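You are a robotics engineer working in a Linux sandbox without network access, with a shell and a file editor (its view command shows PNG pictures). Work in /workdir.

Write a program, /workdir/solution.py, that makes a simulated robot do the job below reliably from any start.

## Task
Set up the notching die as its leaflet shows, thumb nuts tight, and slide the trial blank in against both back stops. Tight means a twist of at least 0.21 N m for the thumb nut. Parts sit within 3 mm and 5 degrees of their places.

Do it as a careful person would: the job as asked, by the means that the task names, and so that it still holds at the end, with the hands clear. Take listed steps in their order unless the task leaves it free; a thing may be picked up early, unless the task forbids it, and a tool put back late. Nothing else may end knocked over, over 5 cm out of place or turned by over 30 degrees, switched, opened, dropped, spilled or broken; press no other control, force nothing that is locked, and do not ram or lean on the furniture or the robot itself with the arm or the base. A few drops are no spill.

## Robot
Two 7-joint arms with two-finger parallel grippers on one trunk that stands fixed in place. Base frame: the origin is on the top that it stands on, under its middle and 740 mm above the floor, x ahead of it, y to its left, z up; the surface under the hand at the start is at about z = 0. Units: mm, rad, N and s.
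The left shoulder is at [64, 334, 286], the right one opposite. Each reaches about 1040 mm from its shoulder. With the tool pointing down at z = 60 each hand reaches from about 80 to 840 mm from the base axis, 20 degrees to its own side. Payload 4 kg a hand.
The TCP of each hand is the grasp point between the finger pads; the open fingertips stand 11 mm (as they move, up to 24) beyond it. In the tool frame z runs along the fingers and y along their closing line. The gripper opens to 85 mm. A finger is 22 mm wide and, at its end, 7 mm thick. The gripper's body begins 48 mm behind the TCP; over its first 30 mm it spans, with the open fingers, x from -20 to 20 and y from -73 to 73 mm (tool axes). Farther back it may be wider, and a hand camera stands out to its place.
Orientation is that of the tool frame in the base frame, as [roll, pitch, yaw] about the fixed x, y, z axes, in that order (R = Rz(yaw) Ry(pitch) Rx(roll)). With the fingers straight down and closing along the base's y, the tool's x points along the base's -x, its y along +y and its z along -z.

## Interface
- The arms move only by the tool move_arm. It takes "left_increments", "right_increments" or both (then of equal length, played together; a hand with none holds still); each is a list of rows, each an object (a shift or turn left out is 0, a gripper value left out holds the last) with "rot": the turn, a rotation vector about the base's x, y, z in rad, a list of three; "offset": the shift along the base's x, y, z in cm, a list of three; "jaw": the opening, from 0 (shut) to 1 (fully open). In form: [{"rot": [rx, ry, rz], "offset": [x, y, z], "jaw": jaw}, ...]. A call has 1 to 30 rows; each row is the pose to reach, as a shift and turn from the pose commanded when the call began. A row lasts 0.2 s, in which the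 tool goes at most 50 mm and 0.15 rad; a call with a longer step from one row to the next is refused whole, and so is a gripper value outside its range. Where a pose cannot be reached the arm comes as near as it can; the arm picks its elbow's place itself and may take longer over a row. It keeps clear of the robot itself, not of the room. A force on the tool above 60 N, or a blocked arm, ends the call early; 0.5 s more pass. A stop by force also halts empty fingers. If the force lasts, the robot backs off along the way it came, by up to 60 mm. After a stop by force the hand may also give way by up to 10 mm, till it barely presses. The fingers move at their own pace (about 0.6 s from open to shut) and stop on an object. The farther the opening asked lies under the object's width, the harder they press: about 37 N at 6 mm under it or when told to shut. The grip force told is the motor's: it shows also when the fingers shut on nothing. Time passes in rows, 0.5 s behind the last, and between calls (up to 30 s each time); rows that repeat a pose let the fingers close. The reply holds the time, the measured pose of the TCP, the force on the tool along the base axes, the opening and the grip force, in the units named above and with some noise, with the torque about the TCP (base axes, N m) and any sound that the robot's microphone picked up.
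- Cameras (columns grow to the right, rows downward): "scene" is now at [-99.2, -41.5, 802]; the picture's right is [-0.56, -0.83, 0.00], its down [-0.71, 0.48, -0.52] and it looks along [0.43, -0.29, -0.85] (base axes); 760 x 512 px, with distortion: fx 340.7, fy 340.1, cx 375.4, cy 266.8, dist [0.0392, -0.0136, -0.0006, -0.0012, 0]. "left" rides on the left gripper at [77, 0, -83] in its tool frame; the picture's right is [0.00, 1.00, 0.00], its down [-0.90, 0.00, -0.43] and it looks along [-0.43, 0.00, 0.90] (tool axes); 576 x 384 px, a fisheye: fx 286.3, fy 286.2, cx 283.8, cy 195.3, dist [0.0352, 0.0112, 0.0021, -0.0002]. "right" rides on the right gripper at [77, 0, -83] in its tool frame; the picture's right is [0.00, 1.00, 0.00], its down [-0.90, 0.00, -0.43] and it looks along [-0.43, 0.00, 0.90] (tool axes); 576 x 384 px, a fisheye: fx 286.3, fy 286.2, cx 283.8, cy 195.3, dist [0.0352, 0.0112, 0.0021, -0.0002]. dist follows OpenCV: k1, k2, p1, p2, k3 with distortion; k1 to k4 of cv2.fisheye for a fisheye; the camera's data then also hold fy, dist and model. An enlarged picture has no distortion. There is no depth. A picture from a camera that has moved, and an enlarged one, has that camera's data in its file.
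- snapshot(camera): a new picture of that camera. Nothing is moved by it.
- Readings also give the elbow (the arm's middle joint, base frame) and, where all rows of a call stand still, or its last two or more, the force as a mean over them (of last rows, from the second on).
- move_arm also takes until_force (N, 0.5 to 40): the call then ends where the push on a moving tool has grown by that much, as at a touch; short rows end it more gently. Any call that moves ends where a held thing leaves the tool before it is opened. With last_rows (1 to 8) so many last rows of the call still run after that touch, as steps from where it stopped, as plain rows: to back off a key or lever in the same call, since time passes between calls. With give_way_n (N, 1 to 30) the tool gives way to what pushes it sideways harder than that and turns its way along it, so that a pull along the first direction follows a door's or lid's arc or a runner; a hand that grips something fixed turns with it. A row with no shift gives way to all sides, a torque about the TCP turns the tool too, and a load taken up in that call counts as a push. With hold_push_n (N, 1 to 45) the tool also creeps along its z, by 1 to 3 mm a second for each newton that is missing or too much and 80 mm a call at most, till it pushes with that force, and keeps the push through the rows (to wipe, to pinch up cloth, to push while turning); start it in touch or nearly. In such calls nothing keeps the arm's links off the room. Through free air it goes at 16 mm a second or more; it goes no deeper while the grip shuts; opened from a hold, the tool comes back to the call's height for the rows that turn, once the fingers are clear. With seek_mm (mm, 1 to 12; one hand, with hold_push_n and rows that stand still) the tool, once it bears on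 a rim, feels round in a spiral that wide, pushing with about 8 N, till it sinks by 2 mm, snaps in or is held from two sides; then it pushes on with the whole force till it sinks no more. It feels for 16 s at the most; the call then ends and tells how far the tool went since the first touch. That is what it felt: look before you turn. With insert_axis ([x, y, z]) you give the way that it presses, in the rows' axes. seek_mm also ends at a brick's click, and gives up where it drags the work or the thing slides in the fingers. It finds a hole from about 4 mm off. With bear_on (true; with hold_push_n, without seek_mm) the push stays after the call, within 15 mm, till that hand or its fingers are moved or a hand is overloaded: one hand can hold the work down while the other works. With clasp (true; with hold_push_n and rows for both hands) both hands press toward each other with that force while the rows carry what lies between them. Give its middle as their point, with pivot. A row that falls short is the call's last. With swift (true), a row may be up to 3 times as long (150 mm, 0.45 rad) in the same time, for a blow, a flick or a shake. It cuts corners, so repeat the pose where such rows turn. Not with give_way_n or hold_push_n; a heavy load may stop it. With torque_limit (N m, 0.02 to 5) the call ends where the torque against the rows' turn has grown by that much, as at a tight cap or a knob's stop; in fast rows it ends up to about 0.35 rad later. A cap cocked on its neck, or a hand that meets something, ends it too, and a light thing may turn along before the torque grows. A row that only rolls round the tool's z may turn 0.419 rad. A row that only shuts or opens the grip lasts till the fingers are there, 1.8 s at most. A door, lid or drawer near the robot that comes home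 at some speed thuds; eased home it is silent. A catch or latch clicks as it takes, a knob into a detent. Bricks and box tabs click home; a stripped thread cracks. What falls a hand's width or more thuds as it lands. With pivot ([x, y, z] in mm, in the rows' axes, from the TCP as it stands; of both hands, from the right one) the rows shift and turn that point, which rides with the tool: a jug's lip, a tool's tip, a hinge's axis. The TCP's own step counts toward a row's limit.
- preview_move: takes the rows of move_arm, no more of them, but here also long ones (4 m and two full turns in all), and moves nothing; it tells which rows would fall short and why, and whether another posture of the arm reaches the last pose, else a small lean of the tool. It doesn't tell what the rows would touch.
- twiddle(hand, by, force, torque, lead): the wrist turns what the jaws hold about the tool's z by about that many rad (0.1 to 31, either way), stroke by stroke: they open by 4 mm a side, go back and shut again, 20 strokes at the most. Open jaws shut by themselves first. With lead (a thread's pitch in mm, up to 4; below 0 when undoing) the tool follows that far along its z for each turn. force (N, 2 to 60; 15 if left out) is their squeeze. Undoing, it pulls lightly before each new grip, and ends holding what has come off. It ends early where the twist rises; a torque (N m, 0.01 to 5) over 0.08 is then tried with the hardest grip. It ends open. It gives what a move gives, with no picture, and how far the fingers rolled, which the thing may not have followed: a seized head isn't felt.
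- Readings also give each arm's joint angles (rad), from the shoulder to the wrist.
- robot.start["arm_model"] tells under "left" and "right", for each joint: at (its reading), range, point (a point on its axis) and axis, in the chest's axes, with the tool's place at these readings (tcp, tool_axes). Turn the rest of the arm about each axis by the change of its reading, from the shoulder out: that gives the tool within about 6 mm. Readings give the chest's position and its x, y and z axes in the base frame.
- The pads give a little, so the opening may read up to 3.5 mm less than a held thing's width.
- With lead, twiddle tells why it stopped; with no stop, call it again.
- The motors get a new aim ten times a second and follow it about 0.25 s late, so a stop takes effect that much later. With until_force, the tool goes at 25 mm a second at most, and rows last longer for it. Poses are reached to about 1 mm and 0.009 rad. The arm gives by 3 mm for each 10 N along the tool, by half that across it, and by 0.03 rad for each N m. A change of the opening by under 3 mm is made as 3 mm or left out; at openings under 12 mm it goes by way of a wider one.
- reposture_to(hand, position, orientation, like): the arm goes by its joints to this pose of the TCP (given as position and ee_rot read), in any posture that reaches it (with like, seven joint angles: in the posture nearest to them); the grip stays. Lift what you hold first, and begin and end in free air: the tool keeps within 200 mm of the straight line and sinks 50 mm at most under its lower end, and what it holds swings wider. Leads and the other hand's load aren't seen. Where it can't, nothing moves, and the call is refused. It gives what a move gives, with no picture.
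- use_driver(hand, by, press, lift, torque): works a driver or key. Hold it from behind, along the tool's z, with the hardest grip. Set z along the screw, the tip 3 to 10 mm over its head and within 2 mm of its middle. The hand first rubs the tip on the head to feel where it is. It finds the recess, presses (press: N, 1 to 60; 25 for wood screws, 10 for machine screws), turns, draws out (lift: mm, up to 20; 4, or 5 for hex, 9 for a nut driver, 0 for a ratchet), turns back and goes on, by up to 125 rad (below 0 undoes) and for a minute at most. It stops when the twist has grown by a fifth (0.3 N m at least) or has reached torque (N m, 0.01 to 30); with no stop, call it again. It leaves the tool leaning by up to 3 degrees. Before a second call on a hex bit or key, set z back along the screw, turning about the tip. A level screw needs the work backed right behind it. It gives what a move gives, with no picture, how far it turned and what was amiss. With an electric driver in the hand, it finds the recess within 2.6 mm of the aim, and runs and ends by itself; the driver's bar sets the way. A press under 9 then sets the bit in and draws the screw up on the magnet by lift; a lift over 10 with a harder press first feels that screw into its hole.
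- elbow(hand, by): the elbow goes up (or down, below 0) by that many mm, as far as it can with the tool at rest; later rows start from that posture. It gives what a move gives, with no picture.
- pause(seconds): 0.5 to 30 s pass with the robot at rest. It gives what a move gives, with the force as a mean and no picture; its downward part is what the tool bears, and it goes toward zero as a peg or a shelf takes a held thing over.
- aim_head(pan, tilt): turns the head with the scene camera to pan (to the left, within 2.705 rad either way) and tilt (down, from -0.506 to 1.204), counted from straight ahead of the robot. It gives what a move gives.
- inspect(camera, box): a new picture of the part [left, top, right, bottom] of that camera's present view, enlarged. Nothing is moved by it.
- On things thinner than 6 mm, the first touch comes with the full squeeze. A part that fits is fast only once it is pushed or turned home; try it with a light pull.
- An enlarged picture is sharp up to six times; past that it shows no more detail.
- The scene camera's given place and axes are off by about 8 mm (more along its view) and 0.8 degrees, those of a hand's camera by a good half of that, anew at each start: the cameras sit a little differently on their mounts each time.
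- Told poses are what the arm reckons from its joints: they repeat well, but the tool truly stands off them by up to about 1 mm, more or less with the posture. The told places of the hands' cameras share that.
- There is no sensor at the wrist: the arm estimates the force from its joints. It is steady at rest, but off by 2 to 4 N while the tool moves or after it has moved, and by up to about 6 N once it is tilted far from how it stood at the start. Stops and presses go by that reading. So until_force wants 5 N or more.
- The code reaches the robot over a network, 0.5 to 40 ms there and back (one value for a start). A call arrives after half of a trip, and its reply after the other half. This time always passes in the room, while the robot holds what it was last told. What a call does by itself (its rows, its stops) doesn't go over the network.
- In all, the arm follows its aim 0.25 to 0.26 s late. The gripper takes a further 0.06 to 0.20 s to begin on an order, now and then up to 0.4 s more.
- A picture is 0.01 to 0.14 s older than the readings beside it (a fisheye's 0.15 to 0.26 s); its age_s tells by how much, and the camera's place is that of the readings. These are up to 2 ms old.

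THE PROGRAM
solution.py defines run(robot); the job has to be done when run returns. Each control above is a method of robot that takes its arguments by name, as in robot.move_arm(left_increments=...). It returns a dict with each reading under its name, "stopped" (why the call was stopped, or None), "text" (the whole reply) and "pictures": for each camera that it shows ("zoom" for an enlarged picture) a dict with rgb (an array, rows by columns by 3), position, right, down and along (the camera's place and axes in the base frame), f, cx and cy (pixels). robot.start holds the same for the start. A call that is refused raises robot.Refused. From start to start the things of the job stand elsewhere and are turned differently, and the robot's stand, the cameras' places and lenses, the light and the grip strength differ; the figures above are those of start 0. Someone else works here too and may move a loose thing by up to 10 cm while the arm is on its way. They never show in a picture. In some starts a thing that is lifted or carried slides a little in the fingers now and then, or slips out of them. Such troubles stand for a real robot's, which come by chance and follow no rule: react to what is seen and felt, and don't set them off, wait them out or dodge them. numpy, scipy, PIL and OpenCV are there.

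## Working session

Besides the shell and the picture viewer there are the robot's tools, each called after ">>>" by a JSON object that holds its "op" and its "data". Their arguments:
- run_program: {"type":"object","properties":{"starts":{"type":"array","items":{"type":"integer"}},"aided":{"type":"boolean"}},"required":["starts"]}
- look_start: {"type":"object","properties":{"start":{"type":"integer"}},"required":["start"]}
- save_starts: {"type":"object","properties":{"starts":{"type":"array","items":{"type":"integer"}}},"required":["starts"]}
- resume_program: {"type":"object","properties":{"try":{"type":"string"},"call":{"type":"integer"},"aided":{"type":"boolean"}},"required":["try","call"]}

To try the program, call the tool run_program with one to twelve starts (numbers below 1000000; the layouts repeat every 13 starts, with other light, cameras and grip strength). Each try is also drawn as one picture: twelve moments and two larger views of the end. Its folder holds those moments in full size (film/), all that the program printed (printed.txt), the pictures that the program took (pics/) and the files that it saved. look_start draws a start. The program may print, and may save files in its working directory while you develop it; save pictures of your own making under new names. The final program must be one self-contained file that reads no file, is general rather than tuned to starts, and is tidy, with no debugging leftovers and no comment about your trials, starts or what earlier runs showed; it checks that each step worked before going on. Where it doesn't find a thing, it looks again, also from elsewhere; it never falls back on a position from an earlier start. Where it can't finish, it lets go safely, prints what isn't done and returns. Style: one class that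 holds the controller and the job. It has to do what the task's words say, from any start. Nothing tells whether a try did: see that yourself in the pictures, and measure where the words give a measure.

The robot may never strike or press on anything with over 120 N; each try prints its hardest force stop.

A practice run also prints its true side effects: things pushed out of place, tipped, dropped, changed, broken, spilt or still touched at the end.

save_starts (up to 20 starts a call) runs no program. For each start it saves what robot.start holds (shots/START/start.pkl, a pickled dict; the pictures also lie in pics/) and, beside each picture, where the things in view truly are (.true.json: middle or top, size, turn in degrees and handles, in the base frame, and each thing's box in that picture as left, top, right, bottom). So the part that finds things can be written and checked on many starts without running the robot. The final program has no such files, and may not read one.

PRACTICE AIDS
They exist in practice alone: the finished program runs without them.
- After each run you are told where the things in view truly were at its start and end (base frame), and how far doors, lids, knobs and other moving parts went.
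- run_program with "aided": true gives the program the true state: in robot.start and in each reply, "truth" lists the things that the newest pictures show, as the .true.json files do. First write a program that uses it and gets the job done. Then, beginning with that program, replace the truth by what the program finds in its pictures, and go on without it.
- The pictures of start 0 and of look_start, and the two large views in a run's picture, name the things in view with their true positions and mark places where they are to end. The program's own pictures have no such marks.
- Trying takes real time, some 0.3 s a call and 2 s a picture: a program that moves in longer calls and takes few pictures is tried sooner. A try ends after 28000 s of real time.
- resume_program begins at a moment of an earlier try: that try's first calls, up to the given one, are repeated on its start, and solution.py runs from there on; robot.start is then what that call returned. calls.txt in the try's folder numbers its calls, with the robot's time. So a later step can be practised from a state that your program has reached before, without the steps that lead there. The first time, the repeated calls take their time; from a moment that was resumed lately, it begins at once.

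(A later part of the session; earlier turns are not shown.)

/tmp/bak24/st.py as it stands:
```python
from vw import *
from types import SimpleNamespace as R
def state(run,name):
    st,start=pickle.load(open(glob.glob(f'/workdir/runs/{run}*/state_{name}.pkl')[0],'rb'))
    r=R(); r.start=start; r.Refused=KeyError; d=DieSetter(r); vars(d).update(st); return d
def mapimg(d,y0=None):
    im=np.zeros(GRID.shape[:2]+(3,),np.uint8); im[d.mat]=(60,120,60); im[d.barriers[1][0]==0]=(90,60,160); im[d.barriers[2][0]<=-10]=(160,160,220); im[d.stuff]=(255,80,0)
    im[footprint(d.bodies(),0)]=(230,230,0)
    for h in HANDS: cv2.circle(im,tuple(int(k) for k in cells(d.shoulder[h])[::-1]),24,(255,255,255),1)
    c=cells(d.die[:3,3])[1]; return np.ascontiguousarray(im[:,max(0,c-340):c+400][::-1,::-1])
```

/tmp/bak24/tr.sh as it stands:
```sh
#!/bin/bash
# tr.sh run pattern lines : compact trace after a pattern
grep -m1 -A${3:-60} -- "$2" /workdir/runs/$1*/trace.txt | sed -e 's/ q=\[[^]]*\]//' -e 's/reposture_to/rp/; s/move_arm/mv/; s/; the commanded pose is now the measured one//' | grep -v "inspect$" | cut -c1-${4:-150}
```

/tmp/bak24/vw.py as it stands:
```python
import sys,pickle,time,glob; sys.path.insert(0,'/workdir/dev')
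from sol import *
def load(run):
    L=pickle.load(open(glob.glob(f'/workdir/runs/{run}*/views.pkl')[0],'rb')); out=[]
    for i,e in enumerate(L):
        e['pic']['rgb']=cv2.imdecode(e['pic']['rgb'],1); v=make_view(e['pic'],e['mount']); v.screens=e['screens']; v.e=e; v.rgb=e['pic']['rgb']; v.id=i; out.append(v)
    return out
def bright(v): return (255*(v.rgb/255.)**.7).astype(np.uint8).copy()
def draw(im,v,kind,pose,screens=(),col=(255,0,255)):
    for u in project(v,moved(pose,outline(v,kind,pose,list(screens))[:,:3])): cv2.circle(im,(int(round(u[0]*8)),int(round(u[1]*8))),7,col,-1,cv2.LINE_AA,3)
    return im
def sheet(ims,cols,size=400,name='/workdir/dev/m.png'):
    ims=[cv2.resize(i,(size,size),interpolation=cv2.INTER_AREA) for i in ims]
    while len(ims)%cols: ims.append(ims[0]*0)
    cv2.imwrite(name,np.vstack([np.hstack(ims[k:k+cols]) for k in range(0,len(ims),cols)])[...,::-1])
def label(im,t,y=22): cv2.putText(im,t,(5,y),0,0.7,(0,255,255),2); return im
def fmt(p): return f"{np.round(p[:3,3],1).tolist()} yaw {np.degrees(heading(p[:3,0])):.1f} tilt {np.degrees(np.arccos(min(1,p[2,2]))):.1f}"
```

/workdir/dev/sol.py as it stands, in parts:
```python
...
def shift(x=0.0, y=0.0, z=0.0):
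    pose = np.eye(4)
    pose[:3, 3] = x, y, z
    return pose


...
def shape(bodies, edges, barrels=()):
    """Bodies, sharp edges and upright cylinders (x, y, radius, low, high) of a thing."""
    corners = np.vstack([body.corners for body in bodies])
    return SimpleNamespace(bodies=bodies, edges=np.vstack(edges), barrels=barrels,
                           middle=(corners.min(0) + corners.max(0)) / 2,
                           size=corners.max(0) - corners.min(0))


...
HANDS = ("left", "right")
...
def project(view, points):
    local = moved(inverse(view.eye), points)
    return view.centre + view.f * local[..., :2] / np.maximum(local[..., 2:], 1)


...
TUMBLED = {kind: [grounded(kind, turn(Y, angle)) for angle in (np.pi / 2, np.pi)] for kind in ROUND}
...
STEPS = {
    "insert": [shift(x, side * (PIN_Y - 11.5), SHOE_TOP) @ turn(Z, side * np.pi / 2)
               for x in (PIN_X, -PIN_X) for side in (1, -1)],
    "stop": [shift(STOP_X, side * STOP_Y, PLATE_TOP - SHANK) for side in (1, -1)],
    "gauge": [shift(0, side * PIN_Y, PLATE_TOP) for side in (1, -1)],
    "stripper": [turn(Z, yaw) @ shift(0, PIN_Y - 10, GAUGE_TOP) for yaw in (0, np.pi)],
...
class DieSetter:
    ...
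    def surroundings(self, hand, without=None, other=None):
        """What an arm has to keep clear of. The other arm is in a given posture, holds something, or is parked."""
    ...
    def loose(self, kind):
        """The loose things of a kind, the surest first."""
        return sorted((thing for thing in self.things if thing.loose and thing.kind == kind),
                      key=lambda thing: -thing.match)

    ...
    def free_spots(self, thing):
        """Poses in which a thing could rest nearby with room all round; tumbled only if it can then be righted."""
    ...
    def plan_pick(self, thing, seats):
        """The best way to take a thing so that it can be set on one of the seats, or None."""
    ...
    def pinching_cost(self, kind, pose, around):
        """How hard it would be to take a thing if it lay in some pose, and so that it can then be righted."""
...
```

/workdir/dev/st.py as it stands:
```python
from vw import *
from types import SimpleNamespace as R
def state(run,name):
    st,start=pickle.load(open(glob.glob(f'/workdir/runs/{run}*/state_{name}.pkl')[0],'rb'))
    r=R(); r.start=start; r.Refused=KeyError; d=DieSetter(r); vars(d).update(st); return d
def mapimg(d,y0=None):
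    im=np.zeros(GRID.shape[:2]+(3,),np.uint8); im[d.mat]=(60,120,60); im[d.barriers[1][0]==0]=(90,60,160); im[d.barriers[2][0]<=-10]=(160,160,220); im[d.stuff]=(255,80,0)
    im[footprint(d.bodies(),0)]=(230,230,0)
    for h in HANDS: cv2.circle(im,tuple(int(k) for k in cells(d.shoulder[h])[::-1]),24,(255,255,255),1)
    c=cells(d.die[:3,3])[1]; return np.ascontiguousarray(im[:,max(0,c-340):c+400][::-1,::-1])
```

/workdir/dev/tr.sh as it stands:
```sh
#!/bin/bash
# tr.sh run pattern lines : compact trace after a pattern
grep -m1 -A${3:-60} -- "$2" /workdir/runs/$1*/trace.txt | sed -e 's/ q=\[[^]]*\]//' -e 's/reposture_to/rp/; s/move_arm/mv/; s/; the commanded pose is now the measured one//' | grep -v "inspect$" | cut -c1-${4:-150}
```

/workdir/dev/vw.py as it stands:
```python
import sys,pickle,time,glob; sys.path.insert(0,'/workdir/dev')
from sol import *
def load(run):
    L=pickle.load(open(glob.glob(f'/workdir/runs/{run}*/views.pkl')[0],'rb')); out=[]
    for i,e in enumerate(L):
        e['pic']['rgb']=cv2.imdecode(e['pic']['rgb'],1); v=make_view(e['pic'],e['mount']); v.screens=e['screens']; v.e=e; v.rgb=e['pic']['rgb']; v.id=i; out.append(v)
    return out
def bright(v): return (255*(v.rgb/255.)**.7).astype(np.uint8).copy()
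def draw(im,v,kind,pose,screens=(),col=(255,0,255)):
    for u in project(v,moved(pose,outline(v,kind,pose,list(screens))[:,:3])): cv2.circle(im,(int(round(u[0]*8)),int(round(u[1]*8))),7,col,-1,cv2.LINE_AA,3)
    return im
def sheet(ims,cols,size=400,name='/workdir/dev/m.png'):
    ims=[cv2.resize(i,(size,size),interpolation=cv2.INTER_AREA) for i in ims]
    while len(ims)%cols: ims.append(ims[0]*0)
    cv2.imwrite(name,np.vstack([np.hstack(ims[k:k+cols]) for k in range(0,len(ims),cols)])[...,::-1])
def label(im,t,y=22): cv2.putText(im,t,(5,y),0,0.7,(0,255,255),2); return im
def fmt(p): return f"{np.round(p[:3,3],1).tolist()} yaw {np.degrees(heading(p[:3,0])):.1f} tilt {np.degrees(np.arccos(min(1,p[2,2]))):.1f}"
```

```bash
cd /workdir/dev; awk '/INJECT nut/{on=1} on' ../runs/027_start1002/trace.txt | grep -E "^(>>|<<)" | grep -vE "^>> (find|recover|seated|seek|set_aside)|<< pick True" | uniq | head -90 | cut -c1-130
```

```text
>> INJECT nut [-14.  39.] -0.16
<< find [([276.0, -72.0, 0.0], 0.91), ([233.0, 196.0, 15.0], 0.83)]
>> pick nut [276.2, -72.1, 0.0] yaw 0.0 tilt 0.0 left cost 0.09 tilt 0
>> put 
<< seated (True, '[0.1, -106.2, 88.5] yaw 150.0 tilt 0.0')
<< find [([233.0, 196.0, 15.0], 0.83)]
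>> bring_out nut [232.6, 195.8, 15.0] yaw 180.0 tilt 180.0
<< find [([232.0, 197.0, 15.0], 0.92)]
>> bring_out nut [232.2, 196.7, 15.0] yaw 180.0 tilt 180.0
>> drag nut [232.2, 196.7, 15.0] yaw 180.0 tilt 180.0 
<< find [([107.0, 161.0, 15.0], 0.77)]
>> bring_out nut [106.5, 161.2, 15.0] yaw 180.0 tilt 180.0
<< find [([105.0, 161.0, 0.0], 0.99)]
>> pick nut [105.4, 161.3, 0.0] yaw 0.0 tilt 0.0 left cost 1.04 tilt 28
<< pick False
<< find [([107.0, 159.0, 15.0], 0.96)]
>> bring_out nut [107.3, 159.4, 14.8] yaw 180.0 tilt 180.0
>> pick nut [107.3, 159.4, 14.8] yaw 180.0 tilt 180.0 left cost 8.95 tilt 50
<< FAIL pick the nut slipped
<< FAIL bring_out the nut slipped
<< find [([138.0, 156.0, 0.0], 0.93)]
>> pick nut [137.9, 155.5, 0.0] yaw 0.0 tilt 0.0 left cost 0.55 tilt 15
<< pick False
<< find [([140.0, 155.0, 15.0], 0.92)]
>> bring_out nut [139.7, 154.7, 14.9] yaw 180.0 tilt 180.0
>> drag nut [139.7, 154.7, 14.9] yaw 180.0 tilt 180.0 
<< find [([106.0, 129.0, 15.0], 0.92)]
>> bring_out nut [105.8, 128.9, 14.9] yaw 180.0 tilt 180.0
<< find [([103.0, 121.0, 15.0], 0.93)]
>> bring_out nut [102.5, 121.1, 15.0] yaw 180.0 tilt 180.0
>> drag nut [102.5, 121.1, 15.0] yaw 180.0 tilt 180.0 
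<< find [([91.0, 119.0, 15.0], 0.67)]
>> bring_out nut [90.9, 119.1, 15.0] yaw 180.0 tilt 180.0
<< find [([91.0, 120.0, 0.0], 0.94)]
>> pick nut [91.4, 119.8, 0.0] yaw 0.0 tilt 0.0 right cost 0.08 tilt 0
<< pick False
<< find [([92.0, 119.0, 15.0], 0.93)]
>> bring_out nut [92.3, 118.8, 15.0] yaw 180.0 tilt 180.0
<< find [([91.0, 118.0, 15.0], 0.91)]
>> bring_out nut [90.8, 118.4, 15.0] yaw 180.0 tilt 180.0
>> drag nut [90.8, 118.4, 15.0] yaw 180.0 tilt 180.0 
<< find [([100.0, 123.0, 15.0], 0.91)]
>> bring_out nut [100.4, 123.3, 15.0] yaw 180.0 tilt 180.0
<< find [([102.0, 119.0, 15.0], 0.94)]
>> bring_out nut [101.5, 118.6, 15.0] yaw 180.0 tilt 180.0
>> drag nut [101.5, 118.6, 15.0] yaw 180.0 tilt 180.0 
<< find [([102.0, 118.0, 15.0], 0.94)]
>> bring_out nut [101.5, 118.1, 15.0] yaw 180.0 tilt 180.0
<< find [([101.0, 108.0, 15.0], 0.93)]
>> bring_out nut [101.2, 108.3, 15.0] yaw 180.0 tilt 180.0
>> drag nut [101.2, 108.3, 15.0] yaw 180.0 tilt 180.0 
<< find [([111.0, 113.0, 15.0], 0.93)]
>> bring_out nut [111.3, 112.7, 15.0] yaw 180.0 tilt 180.0
<< find [([115.0, 107.0, 15.0], 0.92)]
>> bring_out nut [115.0, 106.8, 15.0] yaw 180.0 tilt 180.0
>> drag nut [115.0, 106.8, 15.0] yaw 180.0 tilt 180.0 
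<< find [([104.0, 112.0, 15.0], 0.92)]
>> bring_out nut [104.4, 112.3, 15.0] yaw 180.0 tilt 180.0
<< find [([101.0, 106.0, 15.0], 0.93)]
>> bring_out nut [101.3, 106.1, 15.0] yaw 180.0 tilt 180.0
>> drag nut [101.3, 106.1, 15.0] yaw 180.0 tilt 180.0 
<< find [([109.0, 111.0, 15.0], 0.93)]
>> bring_out nut [109.5, 111.0, 15.0] yaw 180.0 tilt 180.0
<< find [([114.0, 105.0, 15.0], 0.92)]
>> bring_out nut [114.4, 105.3, 15.0] yaw 180.0 tilt 180.0
>> drag nut [114.4, 105.3, 15.0] yaw 180.0 tilt 180.0 
<< find [([106.0, 112.0, 15.0], 0.92)]
>> bring_out nut [106.2, 111.6, 15.0] yaw 180.0 tilt 180.0
<< find [([103.0, 109.0, 0.0], 0.95)]
>> pick nut [103.1, 108.9, 0.0] yaw 0.0 tilt 0.0 right cost 0.08 tilt 0
<< pick False
<< find [([-40.0, 275.0, 14.0], 0.82), ([-41.0, 222.0, 14.0], 0.69), ([-42.0, 172.0, 14.0], 0.67)]
>> pick nut [-40.3, 274.9, 13.6] yaw -178.4 tilt 90.0 right cost 3.07 tilt 40
<< pick False
<< find [([-42.0, 172.0, 14.0], 0.67)]
>> pick nut [-42.2, 171.8, 13.6] yaw -179.6 tilt 90.0 right cost 2.15 tilt 40
<< pick False
<< seek ['[-55.7, 47.3, 12.0] yaw -82.0 tilt 94.6 m0.93']
<< find [([-56.0, 47.0, 12.0], 0.93)]
>> bring_out nut [-55.7, 47.3, 12.0] yaw -82.0 tilt 94.6
>> drag nut [-55.7, 47.3, 12.0] yaw -82.0 tilt 94.6 
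<< find [([-56.0, 47.0, 12.0], 0.93)]
>> bring_out nut [-55.7, 47.3, 12.0] yaw -82.0 tilt 94.6
<< find [([-56.0, 47.0, 12.0], 0.93)]
>> bring_out nut [-55.7, 47.3, 12.0] yaw -82.0 tilt 94.6
>> drag nut [-55.7, 47.3, 12.0] yaw -82.0 tilt 94.6 
<< find [([-56.0, 47.0, 12.0], 0.93)]
>> bring_out nut [-55.7, 47.3, 12.0] yaw -82.0 tilt 94.6
<< find [([-56.0, 47.0, 12.0], 0.93)]
>> bring_out nut [-55.7, 47.3, 12.0] yaw -82.0 tilt 94.6
```

```bash
cd /workdir/dev; cat > t75.py <<'E'
from st import *
d=state('027_start1002','nut'); V=load('027_start1002')
print('edge',d.edge)
n=d.loose('nut'); n[0].pose=d.die@STEPS['nut'][1]; n[0].loose=False; th=n[1]
for xy in ((232,197),(107,160),(140,155),(102,119),(160,0)):
    th.pose=shift(*xy)@TUMBLED['nut'][1]; t0=time.time()
    spots=d.free_spots(th); plan=d.plan_pick(th,spots); around={h:d.surroundings(h,th) for h in HANDS}
    print(xy,len(spots),[ (np.round(s[:2,3]).tolist(),round(s[2,2],1)) for s in spots if s[2,2]<.9][:20],plan and (plan.cost,plan.hand),'pinch',d.pinching_cost('nut',th.pose,around),time.time()-t0)
ims=[mapimg(d)]
for xy in ((-40,275),(-55.7,47.3)):
  k=0
  for w in V[170:]:
    fs=[f for f in w.e.get('fits',[]) if f['kind']=='nut' and np.linalg.norm(f['pose'][:2,3]-xy)<6]
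    if fs and k<2:
        f=max(fs,key=lambda f:f['share']); k+=1; im=bright(w); draw(im,w,'nut',f['pose'],f['screens']); ims.append(label(im,f"{w.id} {f['share']:.2f}"))
sheet(ims,3,400)
E
python3 t75.py
```

```text
edge -54.0
(232, 197) 37 [([365.0, 443.0], np.float64(0.0)), ([327.0, -15.0], np.float64(0.0)), ([353.0, 353.0], np.float64(0.0)), ([360.0, 452.0], np.float64(0.0)), ([419.0, -15.0], np.float64(0.0)), ([365.0, 461.0], np.float64(0.0)), ([409.0, -15.0], np.float64(0.0)), ([317.0, -15.0], np.float64(0.0)), ([370.0, 452.0], np.float64(-1.0)), ([358.0, 362.0], np.float64(-1.0)), ([232.0, -20.0], np.float64(-1.0)), ([322.0, -24.0], np.float64(-1.0)), ([414.0, -24.0], np.float64(-1.0))] (np.float64(13.808580348456271), 'left') pinch 5.161096059617373 23.794963836669922
(107, 160) 37 [([327.0, -15.0], np.float64(0.0)), ([353.0, 353.0], np.float64(0.0)), ([222.0, -112.0], np.float64(0.0)), ([417.0, -17.0], np.float64(0.0)), ([237.0, -121.0], np.float64(0.0)), ([355.0, -101.0], np.float64(0.0)), ([407.0, -17.0], np.float64(0.0)), ([345.0, -101.0], np.float64(0.0)), ([358.0, 362.0], np.float64(-1.0)), ([232.0, -20.0], np.float64(-1.0)), ([322.0, -24.0], np.float64(-1.0)), ([412.0, -26.0], np.float64(-1.0)), ([350.0, -110.0], np.float64(-1.0))] (np.float64(9.062455810754475), 'left') pinch 4.130612600013519 16.33889627456665
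(140, 155) 37 [([327.0, -15.0], np.float64(0.0)), ([353.0, 353.0], np.float64(0.0)), ([222.0, -112.0], np.float64(0.0)), ([417.0, -17.0], np.float64(0.0)), ([237.0, -121.0], np.float64(0.0)), ([355.0, -101.0], np.float64(0.0)), ([407.0, -17.0], np.float64(0.0)), ([345.0, -101.0], np.float64(0.0)), ([358.0, 362.0], np.float64(-1.0)), ([232.0, -20.0], np.float64(-1.0)), ([322.0, -24.0], np.float64(-1.0)), ([412.0, -26.0], np.float64(-1.0)), ([350.0, -110.0], np.float64(-1.0))] (np.float64(11.196408285827506), 'right') pinch 3.5276857861132784 19.83255648612976
(102, 119) 37 [([327.0, -15.0], np.float64(0.0)), ([353.0, 353.0], np.float64(0.0)), ([222.0, -112.0], np.float64(0.0)), ([417.0, -17.0], np.float64(0.0)), ([237.0, -121.0], np.float64(0.0)), ([355.0, -101.0], np.float64(0.0)), ([407.0, -17.0], np.float64(0.0)), ([345.0, -101.0], np.float64(0.0)), ([358.0, 362.0], np.float64(-1.0)), ([232.0, -20.0], np.float64(-1.0)), ([322.0, -24.0], np.float64(-1.0)), ([412.0, -26.0], np.float64(-1.0)), ([350.0, -110.0], np.float64(-1.0))] (np.float64(9.320497931493353), 'left') pinch 2.147823277008682 19.958054065704346
(160, 0) 37 [([327.0, -15.0], np.float64(0.0)), ([222.0, -112.0], np.float64(0.0)), ([417.0, -17.0], np.float64(0.0)), ([237.0, -121.0], np.float64(0.0)), ([237.0, -229.0], np.float64(0.0)), ([355.0, -101.0], np.float64(0.0)), ([222.0, -220.0], np.float64(0.0)), ([407.0, -17.0], np.float64(0.0)), ([232.0, -20.0], np.float64(-1.0)), ([232.0, -220.0], np.float64(-1.0)), ([322.0, -24.0], np.float64(-1.0)), ([412.0, -26.0], np.float64(-1.0)), ([350.0, -110.0], np.float64(-1.0))] (np.float64(9.346964414399123), 'left') pinch inf 22.52331256866455
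```

View /workdir/dev/m.png

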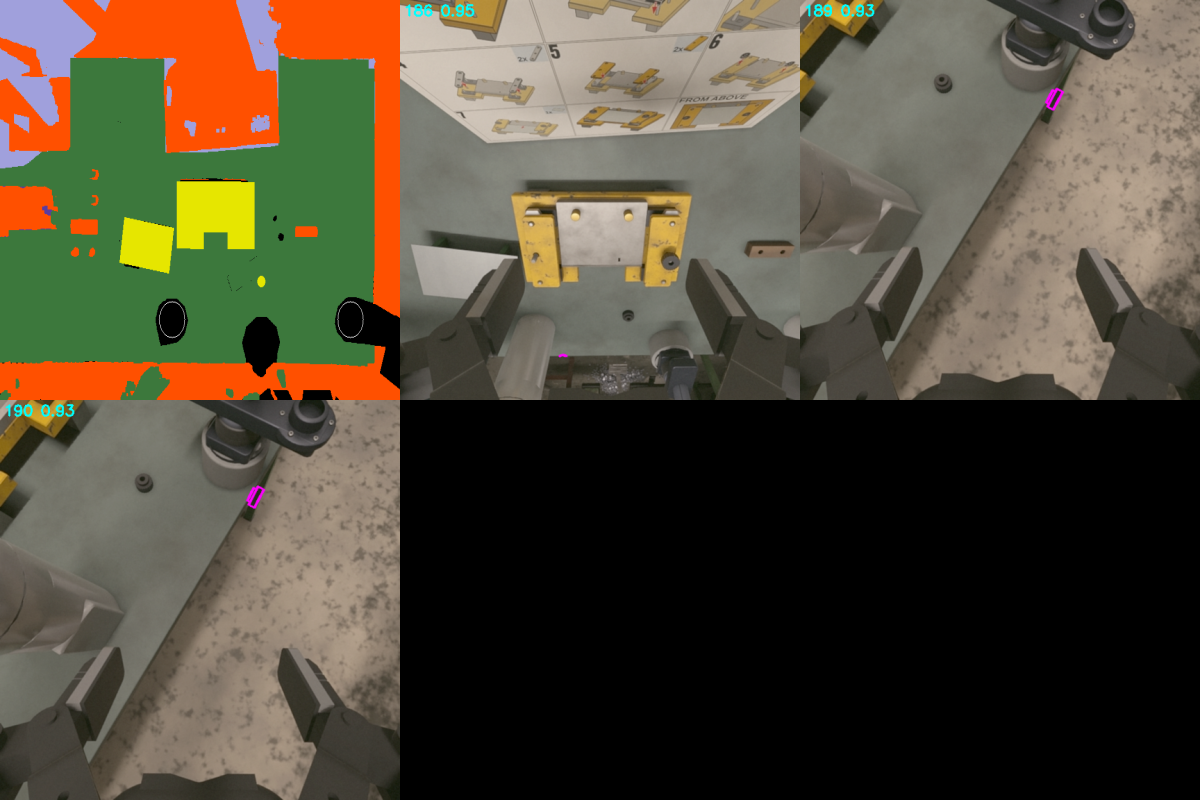

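```bash
cd /workdir/dev; ./tr.sh 027_start1010 "INJECT gauge" 62 175 | grep -v "^  view"; grep -n "INJECT" ../runs/027_start1008/trace.txt
```

```text
>> INJECT gauge [-30.  -9.] 0
#674 t=2058.3 mv l n=4 p=[347.0, 267.3, 189.8] F=[2.7, 1.0, -3.0] o=25.9   
#675 t=2059.6 mv l n=1 p=[347.1, 267.3, 189.8] F=[2.4, 1.0, -1.0] o=51.1   
>> recover
#676 pause
>> find gauge 
#677 t=2066.2 rp l n=0 p=[278.6, 356.0, 203.2] F=[2.9, 0.4, -1.9] o=51.1   
#678 t=2070.8 rp l n=0 p=[233.6, 382.3, 207.1] F=[0.9, 1.7, -2.3] o=51.1   
#679 t=2071.7 mv l n=2 p=[233.7, 382.7, 207.1] F=[0.8, 1.3, -2.1] o=85.2   
<< find [([168.0, 194.0, 0.0], 0.99)]
   TRUTH [([331.0, 63.0, 68.0], 90.0, 0), ([169.0, 195.0, 4.0], -108.0, 0)]
>> pick gauge [168.3, 194.2, 0.0] yaw 161.7 tilt 0.0 right cost 1.71 tilt 0
#681 t=2078.7 rp l n=0 p=[32.7, 674.1, 349.0] F=[1.6, -1.4, -0.1] o=85.2   
#682 t=2079.6 mv l n=2 p=[34.1, 673.0, 349.1] F=[1.0, -0.9, 0.4] o=85.2   
#683 t=2083.3 rp r n=0 p=[387.8, -576.7, 342.7] F=[-1.1, -1.9, -0.1] o=85.2   
#684 t=2086.7 rp r n=0 p=[503.3, -161.2, 325.6] F=[-0.7, -0.1, -0.4] o=85.2   
#685 t=2090.1 rp r n=0 p=[167.3, 194.0, 299.2] F=[-1.2, -1.4, 1.3] o=85.2   
#686 t=2091.9 rp r n=0 p=[167.0, 194.0, 159.6] F=[-0.7, -1.3, 0.4] o=85.2   
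#687 t=2093.3 mv r n=2 p=[167.8, 194.1, 160.9] F=[-1.3, -0.1, -0.4] o=44.4   
#689 t=2096.0 mv r n=4 p=[168.8, 193.7, 95.0] F=[-2.0, -0.4, 0.8] o=44.4   
#691 t=2096.9 mv r n=1 p=[169.2, 195.2, 74.3] F=[0.1, -0.2, 1.4] o=44.4   
#692 t=2100.6 mv r n=16 p=[168.6, 193.7, 25.0] F=[-0.3, -1.4, -0.1] o=44.4   
#693 t=2101.5 mv r n=1 p=[168.7, 193.8, 25.2] F=[0.4, -2.2, 0.6] o=25.9   
#694 t=2104.4 mv r n=12 p=[169.6, 195.7, 74.7] F=[-2.2, -1.1, -3.3] o=25.9   
#695 t=2105.7 mv r n=4 p=[168.2, 193.0, 158.5] F=[-0.5, -0.8, -2.6] o=25.9   
<< pick True
>> put 
#696 t=2114.0 rp r n=0 p=[329.2, 277.5, 174.6] F=[-1.5, -0.3, -1.9] o=25.9   
#697 t=2114.9 mv r n=2 p=[329.5, 276.4, 175.0] F=[-1.1, -1.2, -1.3] o=25.9   
#698 t=2116.0 mv r n=3 p=[329.3, 276.8, 164.5] F=[-0.7, -0.1, -2.7] o=25.9   
#700 t=2117.5 mv r n=4 p=[330.8, 277.2, 130.6] F=[-0.7, -2.8, -2.0] o=25.9   
#702 t=2118.9 mv r n=3 p=[331.3, 276.2, 129.9] F=[-1.1, -1.2, -1.7] o=25.9   
#704 t=2120.2 mv r n=3 p=[330.1, 277.0, 129.3] F=[-2.0, -1.1, -2.2] o=25.9   
#706 t=2121.6 mv r n=3 p=[331.3, 276.2, 129.7] F=[-1.3, -0.6, -1.3] o=25.9   
#708 t=2125.9 mv r n=18 p=[330.9, 276.6, 89.4] F=[-0.1, -0.7, -0.9] o=25.9   
#709 t=2126.8 mv r n=1 p=[330.7, 277.6, 89.7] F=[-1.2, -1.2, -0.3] o=35.5   
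#710 t=2128.7 mv r n=7 p=[330.7, 277.3, 154.0] F=[0.2, 0.6, -0.8] o=35.5   
>> seated gauge [331.2, 276.4, 63.1] yaw 0.1 tilt 0.1  
<< seated (True, '[0.1, 106.5, 63.5] yaw 0.1 tilt 0.1')
STATE state_stripper after call 711
>> find stripper 
<< find [([431.0, -103.0, 0.0], 1.0), ([453.0, 443.0, 0.0], 0.99)]
>> pick stripper [431.5, -103.2, 0.0] yaw -76.5 tilt 0.0 right cost 1.32 tilt 0
#712 t=2137.5 rp r n=0 p=[431.0, -103.5, 128.1] F=[0.6, 0.4, 0.6] o=35.5   
#713 t=2138.4 mv r n=2 p=[431.0, -102.6, 128.0] F=[-1.3, 0.4, -1.3] o=64.3   
205:>> INJECT insert [-20.  14.] 0
372:>> INJECT stop [15. 34.] 0
563:>> INJECT gauge [-33.  21.] -0.13
```

```bash
cd /workdir/dev; grep -E "^(>>|<<)" ../runs/027_start1008/trace.txt | grep -vE "^>> (find|recover|put|seated|seek|set_aside)|<< pick True" | uniq | sed -n 8,75p | cut -c1-140
```

```text
<< find [([149.0, -454.0, 0.0], 1.0), ([195.0, -627.0, 0.0], 1.0), ([48.0, -441.0, 0.0], 0.98)]
>> pick insert [194.6, -626.8, 0.0] yaw 73.5 tilt 0.0 right cost 2.32 tilt 0
<< seated (True, '[-57.0, -95.0, 49.1] yaw -89.8 tilt 0.1')
<< find [([149.0, -454.0, 0.0], 1.0), ([48.0, -441.0, 0.0], 0.98)]
>> pick insert [148.6, -454.0, 0.0] yaw 43.0 tilt 0.0 right cost 3.11 tilt 28
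<< seated (True, '[-57.4, 95.2, 49.1] yaw 89.9 tilt 0.4')
<< find [([48.0, -442.0, 0.0], 0.98)]
>> pick insert [48.4, -441.8, 0.0] yaw -151.9 tilt 0.0 right cost 3.34 tilt 40
>> INJECT insert [-20.  14.] 0
<< seek ['[356.3, -629.0, 63.6] yaw -31.0 tilt 177.8 m0.98']
<< find [([356.0, -629.0, 64.0], 0.98)]
>> bring_out insert [356.3, -629.0, 63.6] yaw -31.0 tilt 177.8
<< FAIL bring_out the insert cannot be reached
<< seek ['[356.6, -628.7, 49.4] yaw -30.9 tilt 2.3 m0.99']
<< find [([357.0, -629.0, 49.0], 0.99)]
>> pick insert [356.6, -628.7, 49.4] yaw -30.9 tilt 2.3 right cost 6.34 tilt 16
<< seated (True, '[57.3, -94.6, 49.5] yaw -89.8 tilt 0.2')
<< find [([235.0, -786.0, 7.0], 0.98), ([80.0, -822.0, 0.0], 0.96)]
>> pick stop [79.7, -822.4, 0.0] yaw 0.0 tilt 0.0 right cost 0.34 tilt 0
<< seated (True, '[67.1, 39.7, 51.8] yaw 120.0 tilt 0.1')
<< find [([235.0, -786.0, 7.0], 0.98)]
>> pick stop [234.9, -785.6, 7.0] yaw -170.2 tilt 90.0 right cost 4.09 tilt 40
>> INJECT stop [15. 34.] 0
<< find [([251.0, -48.0, 0.0], 0.67)]
>> pick stop [250.6, -48.2, 0.0] yaw 0.0 tilt 0.0 right cost 1.14 tilt 15
<< pick False
<< seek ['[234.7, -83.6, 0.5] yaw -133.5 tilt 29.2 m0.98']
<< find [([235.0, -84.0, 1.0], 0.98)]
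>> bring_out stop [234.7, -83.6, 0.5] yaw -133.5 tilt 29.2
<< FAIL bring_out the stop cannot be reached
<< seek ['[420.1, -535.6, 73.2] yaw -91.6 tilt 94.1 m0.87']
<< find [([420.0, -536.0, 73.0], 0.87)]
>> bring_out stop [420.1, -535.6, 73.2] yaw -91.6 tilt 94.1
>> pick stop [420.1, -535.6, 73.2] yaw -91.6 tilt 94.1 right cost 8.89 tilt 11
<< find [([431.0, -356.0, 7.0], 0.87)]
>> pick stop [430.7, -356.0, 7.4] yaw -150.4 tilt 90.3 right cost 4.40 tilt 40
<< FAIL pick the right hand did not get through: the arm fell short
<< find [([431.0, -356.0, 7.0], 0.91)]
>> pick stop [430.5, -356.1, 7.1] yaw 120.3 tilt 89.8 right cost 4.27 tilt 40
<< seated (True, '[66.7, -40.5, 51.7] yaw 90.0 tilt 0.1')
<< find [([438.0, -157.0, 0.0], 1.0), ([379.0, -969.0, 0.0], 1.0)]
>> pick gauge [438.1, -156.8, 0.0] yaw 170.6 tilt 0.0 right cost 0.36 tilt 0
>> INJECT gauge [-33.  21.] -0.13
<< seek []
<< find [([379.0, -969.0, 0.0], 1.0)]
>> pick gauge [379.4, -969.2, 0.0] yaw 112.3 tilt 0.0 right cost 0.79 tilt 15
<< FAIL put the gauge does not go onto its seat
<< seek []
<< find [([104.0, -948.0, -0.0], 1.0)]
>> pick gauge [104.3, -948.3, -0.3] yaw 90.3 tilt 0.2 right cost 0.44 tilt 0
<< FAIL put the gauge does not go onto its seat
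<< seek ['[689.8, -448.8, 24.0] yaw 175.8 tilt 43.4 m0.78']
<< find [([103.0, -801.0, 0.0], 1.0), ([690.0, -449.0, 24.0], 0.78)]
>> pick gauge [103.4, -800.5, 0.0] yaw 89.9 tilt 0.0 right cost 0.43 tilt 0
<< FAIL put the gauge does not go onto its seat
<< seek ['[689.8, -448.8, 24.0] yaw 175.8 tilt 43.4 m0.78']
<< find [([118.0, -744.0, -0.0], 1.0), ([690.0, -449.0, 24.0], 0.78)]
>> pick gauge [117.8, -743.6, -0.5] yaw 90.0 tilt 0.3 right cost 0.45 tilt 0
<< FAIL put the gauge does not go onto its seat
<< seek ['[689.8, -448.8, 24.0] yaw 175.8 tilt 43.4 m0.78']
<< find [([161.0, -928.0, 0.0], 0.98), ([690.0, -449.0, 24.0], 0.78)]
>> pick gauge [161.4, -927.6, 0.0] yaw 89.7 tilt 0.0 right cost 0.44 tilt 0
<< seated (True, '[0.1, 106.6, 63.3] yaw -179.9 tilt 0.2')
<< find [([690.0, -449.0, 24.0], 0.78)]
>> bring_out gauge [689.8, -448.8, 24.0] yaw 175.8 tilt 43.4
<< FAIL bring_out the gauge cannot be reached
<< seek []
```

```bash
cd /workdir/dev; grep -n "force\|Force" ../runs/027_start1010/trace.txt | cut -c1-220 | head; cat > t76.py <<'E'
from st import *
C=pickle.load(open('seeks.pkl','rb')); ims=[]
for n in (23,24):
    c=C[n]; print(c['run'],c['i'],[(t['centre'],t['yaw'],t['tilt']) for t in c['truth']])
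    for v in c['views']:
        im=bright(v); u=project(v,np.array([300,-615,70.])).astype(int).clip(120,im.shape[0]-120); ims.append(im[u[1]-120:u[1]+120,u[0]-120:u[0]+120])
sheet(ims,3,380)
E
python3 t76.py
```

```text
638:#446 t=1437.8 move_arm l n=9 p=[235.8, -31.5, 48.8] F=[1.0, -0.6, -0.9] o=13.9 q=[1.08, 1.04, -0.02, 1.25, -0.01, 1.53, -0.05] stopped in row 3 (left hand): the force on the tool changed by as much as was asked; the 
919:#619 t=1902.3 move_arm l n=18 p=[329.2, 63.3, 115.3] F=[1.3, 0.3, -2.8] o=7.7 q=[0.79, 0.43, 0.01, 2.02, -0.0, 0.68, -0.78] stopped in row 11 (left hand): the force on the tool changed by as much as was asked; the co
923:#621 t=1904.9 move_arm l n=8 p=[329.2, 63.3, 115.3] F=[1.0, -0.1, -4.1] o=7.7 q=[0.79, 0.43, 0.01, 2.02, -0.0, 0.68, -0.78] stopped in row 2 (left hand): the force on the tool changed by as much as was asked; the com
925:#622 t=1906.1 reposture_to l n=0 p=[328.2, 63.0, 117.3] F=[0.5, 0.4, -1.4] o=7.7 q=[0.81, 0.43, 0.02, 2.02, 0.01, 0.68, -0.8] stopped (left hand): the force on the tool passed its limit at 70 N (the readings are from
926:<< FAIL seated the left arm did not get through: stopped (left hand): the force on the tool passed its limit at 70 N (the readings are from after the stop); the commanded pose is now the measured one
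929:#624 t=1908.8 move_arm l n=8 p=[328.3, 62.9, 117.3] F=[0.8, -0.1, -4.6] o=7.7 q=[0.8, 0.43, 0.02, 2.02, 0.01, 0.69, -0.8] stopped in row 2 (left hand): the force on the tool changed by as much as was asked; the comma
931:#625 t=1909.9 reposture_to l n=0 p=[327.7, 62.9, 117.8] F=[1.9, -0.4, -4.5] o=7.7 q=[0.82, 0.42, 0.03, 2.03, 0.02, 0.68, -0.82] stopped (left hand): the force on the tool passed its limit at 63 N (the readings are fr
932:<< FAIL seated the left arm did not get through: stopped (left hand): the force on the tool passed its limit at 63 N (the readings are from after the stop); the commanded pose is now the measured one
935:#627 t=1912.5 move_arm l n=8 p=[327.8, 62.9, 117.8] F=[1.4, 0.0, -4.3] o=7.7 q=[0.82, 0.43, 0.03, 2.02, 0.02, 0.68, -0.82] stopped in row 2 (left hand): the force on the tool changed by as much as was asked; the comm
937:#628 t=1913.6 reposture_to l n=0 p=[327.5, 61.5, 122.5] F=[-1.6, -1.2, 5.2] o=0.0 q=[0.82, 0.42, 0.03, 2.02, 0.02, 0.69, -0.83] stopped (left hand): the force on the tool passed its limit at 71 N (the readings are fr
027_start1008 88 [([297.0, -617.0, 76.0], -180.0, 88), ([379.0, -969.0, 4.0], -158.0, 0)]
027_start1008 99 [([296.0, -614.0, 76.0], -177.0, 88), ([104.0, -947.0, 4.0], -179.0, 0)]
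```

View /workdir/dev/m.png

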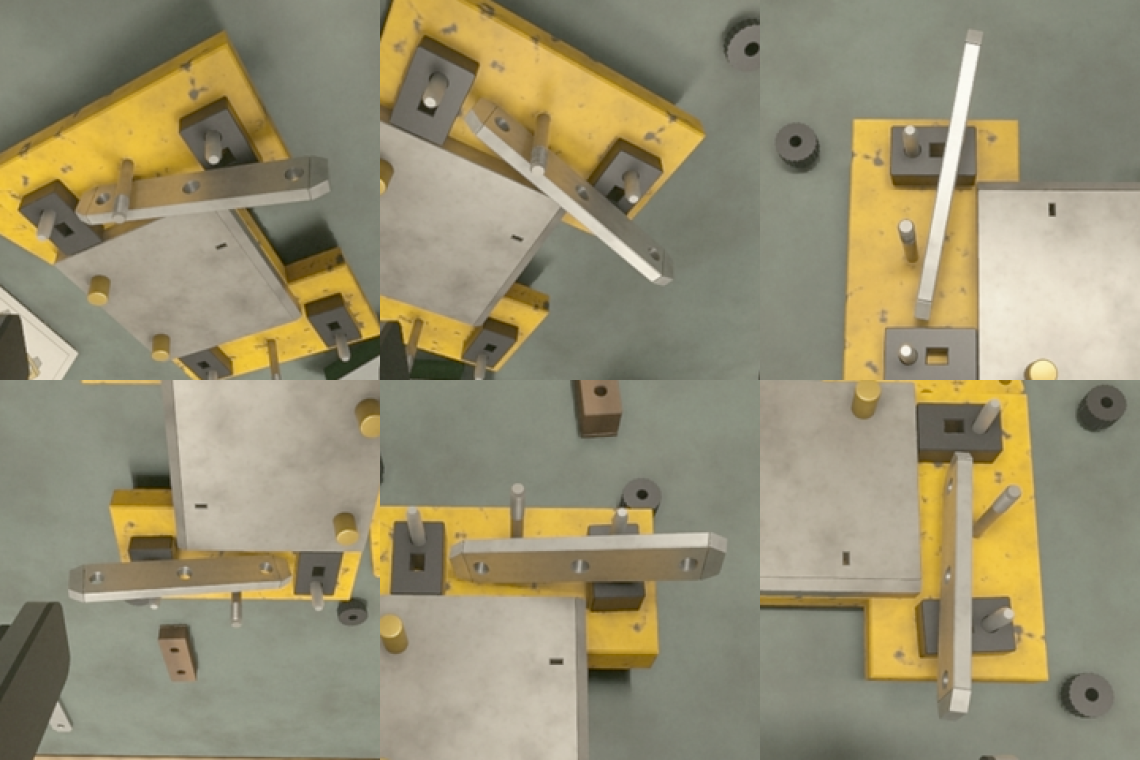

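```bash
cd /workdir/dev; sed -n 880,950p ../runs/027_start1010/trace.txt | sed -e 's/ q=\[[^]]*\]//' -e 's/reposture_to/rp/; s/move_arm/mv/; s/; the commanded pose is now the measured one//' | grep -v "inspect$" | cut -c1-170
```

```text
#594 t=1851.4 mv l n=5 p=[398.5, 209.3, 134.3] F=[0.8, 1.3, -2.3] o=23.5   
  view 124 left eye [463. 176. 213.]
>> seated stop [396.8, 209.5, 50.8] yaw -89.6 tilt 0.3  
#596 t=1858.6 rp l n=0 p=[424.4, 225.4, 167.2] F=[-0.3, 0.0, -0.1] o=23.5   
#597 t=1860.0 mv l n=2 p=[424.9, 226.0, 167.9] F=[0.0, 0.2, -0.2] o=85.2   
  view 125 left eye [363. 188. 247.]
<< seated (True, '[67.5, 39.8, 51.6] yaw -90.0 tilt 0.1')
STATE state_gauge after call 598
>> find gauge 
<< find [([488.0, 174.0, 0.0], 1.0), ([549.0, 563.0, 0.0], 1.0)]
>> pick gauge [549.0, 562.5, 0.0] yaw 71.7 tilt 0.0 left cost 0.30 tilt 0
#599 t=1867.7 rp l n=0 p=[494.5, 536.9, 382.1] F=[-0.8, -1.6, -0.2] o=85.2   
#600 t=1869.9 rp l n=0 p=[549.1, 562.6, 130.3] F=[0.9, 0.9, 1.1] o=85.2   
#601 t=1870.8 mv l n=2 p=[549.8, 562.0, 130.7] F=[0.1, 0.6, -0.9] o=44.9   
  view 126 left eye [529. 493. 210.]
#603 t=1874.8 mv l n=4 p=[551.4, 562.5, 65.6] F=[0.1, 0.1, 1.0] o=44.9   
  view 127 left eye [530. 493. 144.]
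#605 t=1875.8 mv l n=1 p=[551.2, 562.6, 45.6] F=[1.0, 0.5, 0.2] o=44.9   
#606 t=1877.8 mv l n=7 p=[551.4, 561.9, 23.4] F=[0.5, -0.5, 1.1] o=44.9   
#607 t=1878.7 mv l n=2 p=[551.3, 562.7, 26.4] F=[1.1, -0.6, -0.7] o=44.9   
#608 t=1879.8 mv l n=1 p=[551.4, 562.7, 26.4] F=[0.6, -0.2, 1.6] o=25.9   
#609 t=1881.5 mv l n=6 p=[550.8, 562.6, 44.0] F=[-0.3, -0.2, -3.3] o=25.9   
#610 t=1882.8 mv l n=4 p=[550.8, 561.6, 130.3] F=[0.1, 0.2, -3.8] o=25.9   
<< pick True
>> put 
#611 t=1885.4 rp l n=0 p=[488.8, 548.6, 382.2] F=[0.6, -0.3, -4.5] o=25.9   
#612 t=1890.5 rp l n=0 p=[498.2, 261.7, 270.8] F=[0.9, 1.1, -2.4] o=25.9   
#613 t=1895.7 rp l n=0 p=[330.8, 63.2, 176.3] F=[2.3, 0.4, -2.1] o=25.9   
#614 t=1896.6 mv l n=2 p=[330.8, 63.1, 176.6] F=[2.1, 0.4, -2.1] o=25.9   
#615 t=1897.7 mv l n=3 p=[330.0, 63.4, 167.1] F=[0.6, -0.3, -2.1] o=25.9   
  view 128 left eye [401.  67. 247.]
#617 t=1899.3 mv l n=4 p=[329.2, 63.3, 133.2] F=[0.0, 0.9, -0.4] o=25.9   
  view 129 left eye [401.  66. 213.]
#619 t=1902.3 mv l n=18 p=[329.2, 63.3, 115.3] F=[1.3, 0.3, -2.8] o=7.7 stopped in row 11 (left hand): the force on the tool changed by as much as was asked; the commande
<< FAIL put the gauge slipped
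>> recover
#620 pause
#621 t=1904.9 mv l n=8 p=[329.2, 63.3, 115.3] F=[1.0, -0.1, -4.1] o=7.7 stopped in row 2 (left hand): the force on the tool changed by as much as was asked; the commanded
>> seated gauge [330.3, 63.7, 64.0] yaw 0.1 tilt 0.0 
#622 t=1906.1 rp l n=0 p=[328.2, 63.0, 117.3] F=[0.5, 0.4, -1.4] o=7.7 stopped (left hand): the force on the tool passed its limit at 70 N (the readings are from after th
<< FAIL seated the left arm did not get through: stopped (left hand): the force on the tool passed its limit at 70 N (the readings are from after the stop)
>> recover
#623 pause
#624 t=1908.8 mv l n=8 p=[328.3, 62.9, 117.3] F=[0.8, -0.1, -4.6] o=7.7 stopped in row 2 (left hand): the force on the tool changed by as much as was asked; the commanded
>> seated gauge [330.3, 63.7, 64.0] yaw 0.1 tilt 0.0 
#625 t=1909.9 rp l n=0 p=[327.7, 62.9, 117.8] F=[1.9, -0.4, -4.5] o=7.7 stopped (left hand): the force on the tool passed its limit at 63 N (the readings are from after t
<< FAIL seated the left arm did not get through: stopped (left hand): the force on the tool passed its limit at 63 N (the readings are from after the stop)
>> recover
#626 pause
#627 t=1912.5 mv l n=8 p=[327.8, 62.9, 117.8] F=[1.4, 0.0, -4.3] o=7.7 stopped in row 2 (left hand): the force on the tool changed by as much as was asked; the commanded 
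>> seated gauge [330.3, 63.7, 64.0] yaw 0.1 tilt 0.0 
#628 t=1913.6 rp l n=0 p=[327.5, 61.5, 122.5] F=[-1.6, -1.2, 5.2] o=0.0 stopped (left hand): the force on the tool passed its limit at 71 N (the readings are from after t
<< FAIL seated the left arm did not get through: stopped (left hand): the force on the tool passed its limit at 71 N (the readings are from after the stop)
>> recover
#629 pause
#630 t=1918.1 mv l n=8 p=[327.4, 62.6, 178.8] F=[-0.3, 1.0, -1.9] o=0.0   
>> seated gauge [330.3, 63.7, 64.0] yaw 0.1 tilt 0.0 
#631 t=1919.0 rp l n=0 p=[300.0, 63.5, 169.8] F=[2.8, -0.7, 0.9] o=0.0   
#632 t=1919.9 mv l n=2 p=[300.8, 63.7, 169.4] F=[0.8, 0.0, 0.9] o=85.2   
  view 130 left eye [372.  67. 249.]
#634 t=1927.3 rp l n=0 p=[347.3, 90.1, 169.3] F=[0.4, -0.1, -0.3] o=85.2   
#635 t=1928.2 mv l n=2 p=[346.1, 90.7, 169.6] F=[1.2, -0.2, -0.1] o=85.2   
  view 131 left eye [312.  27. 249.]
```

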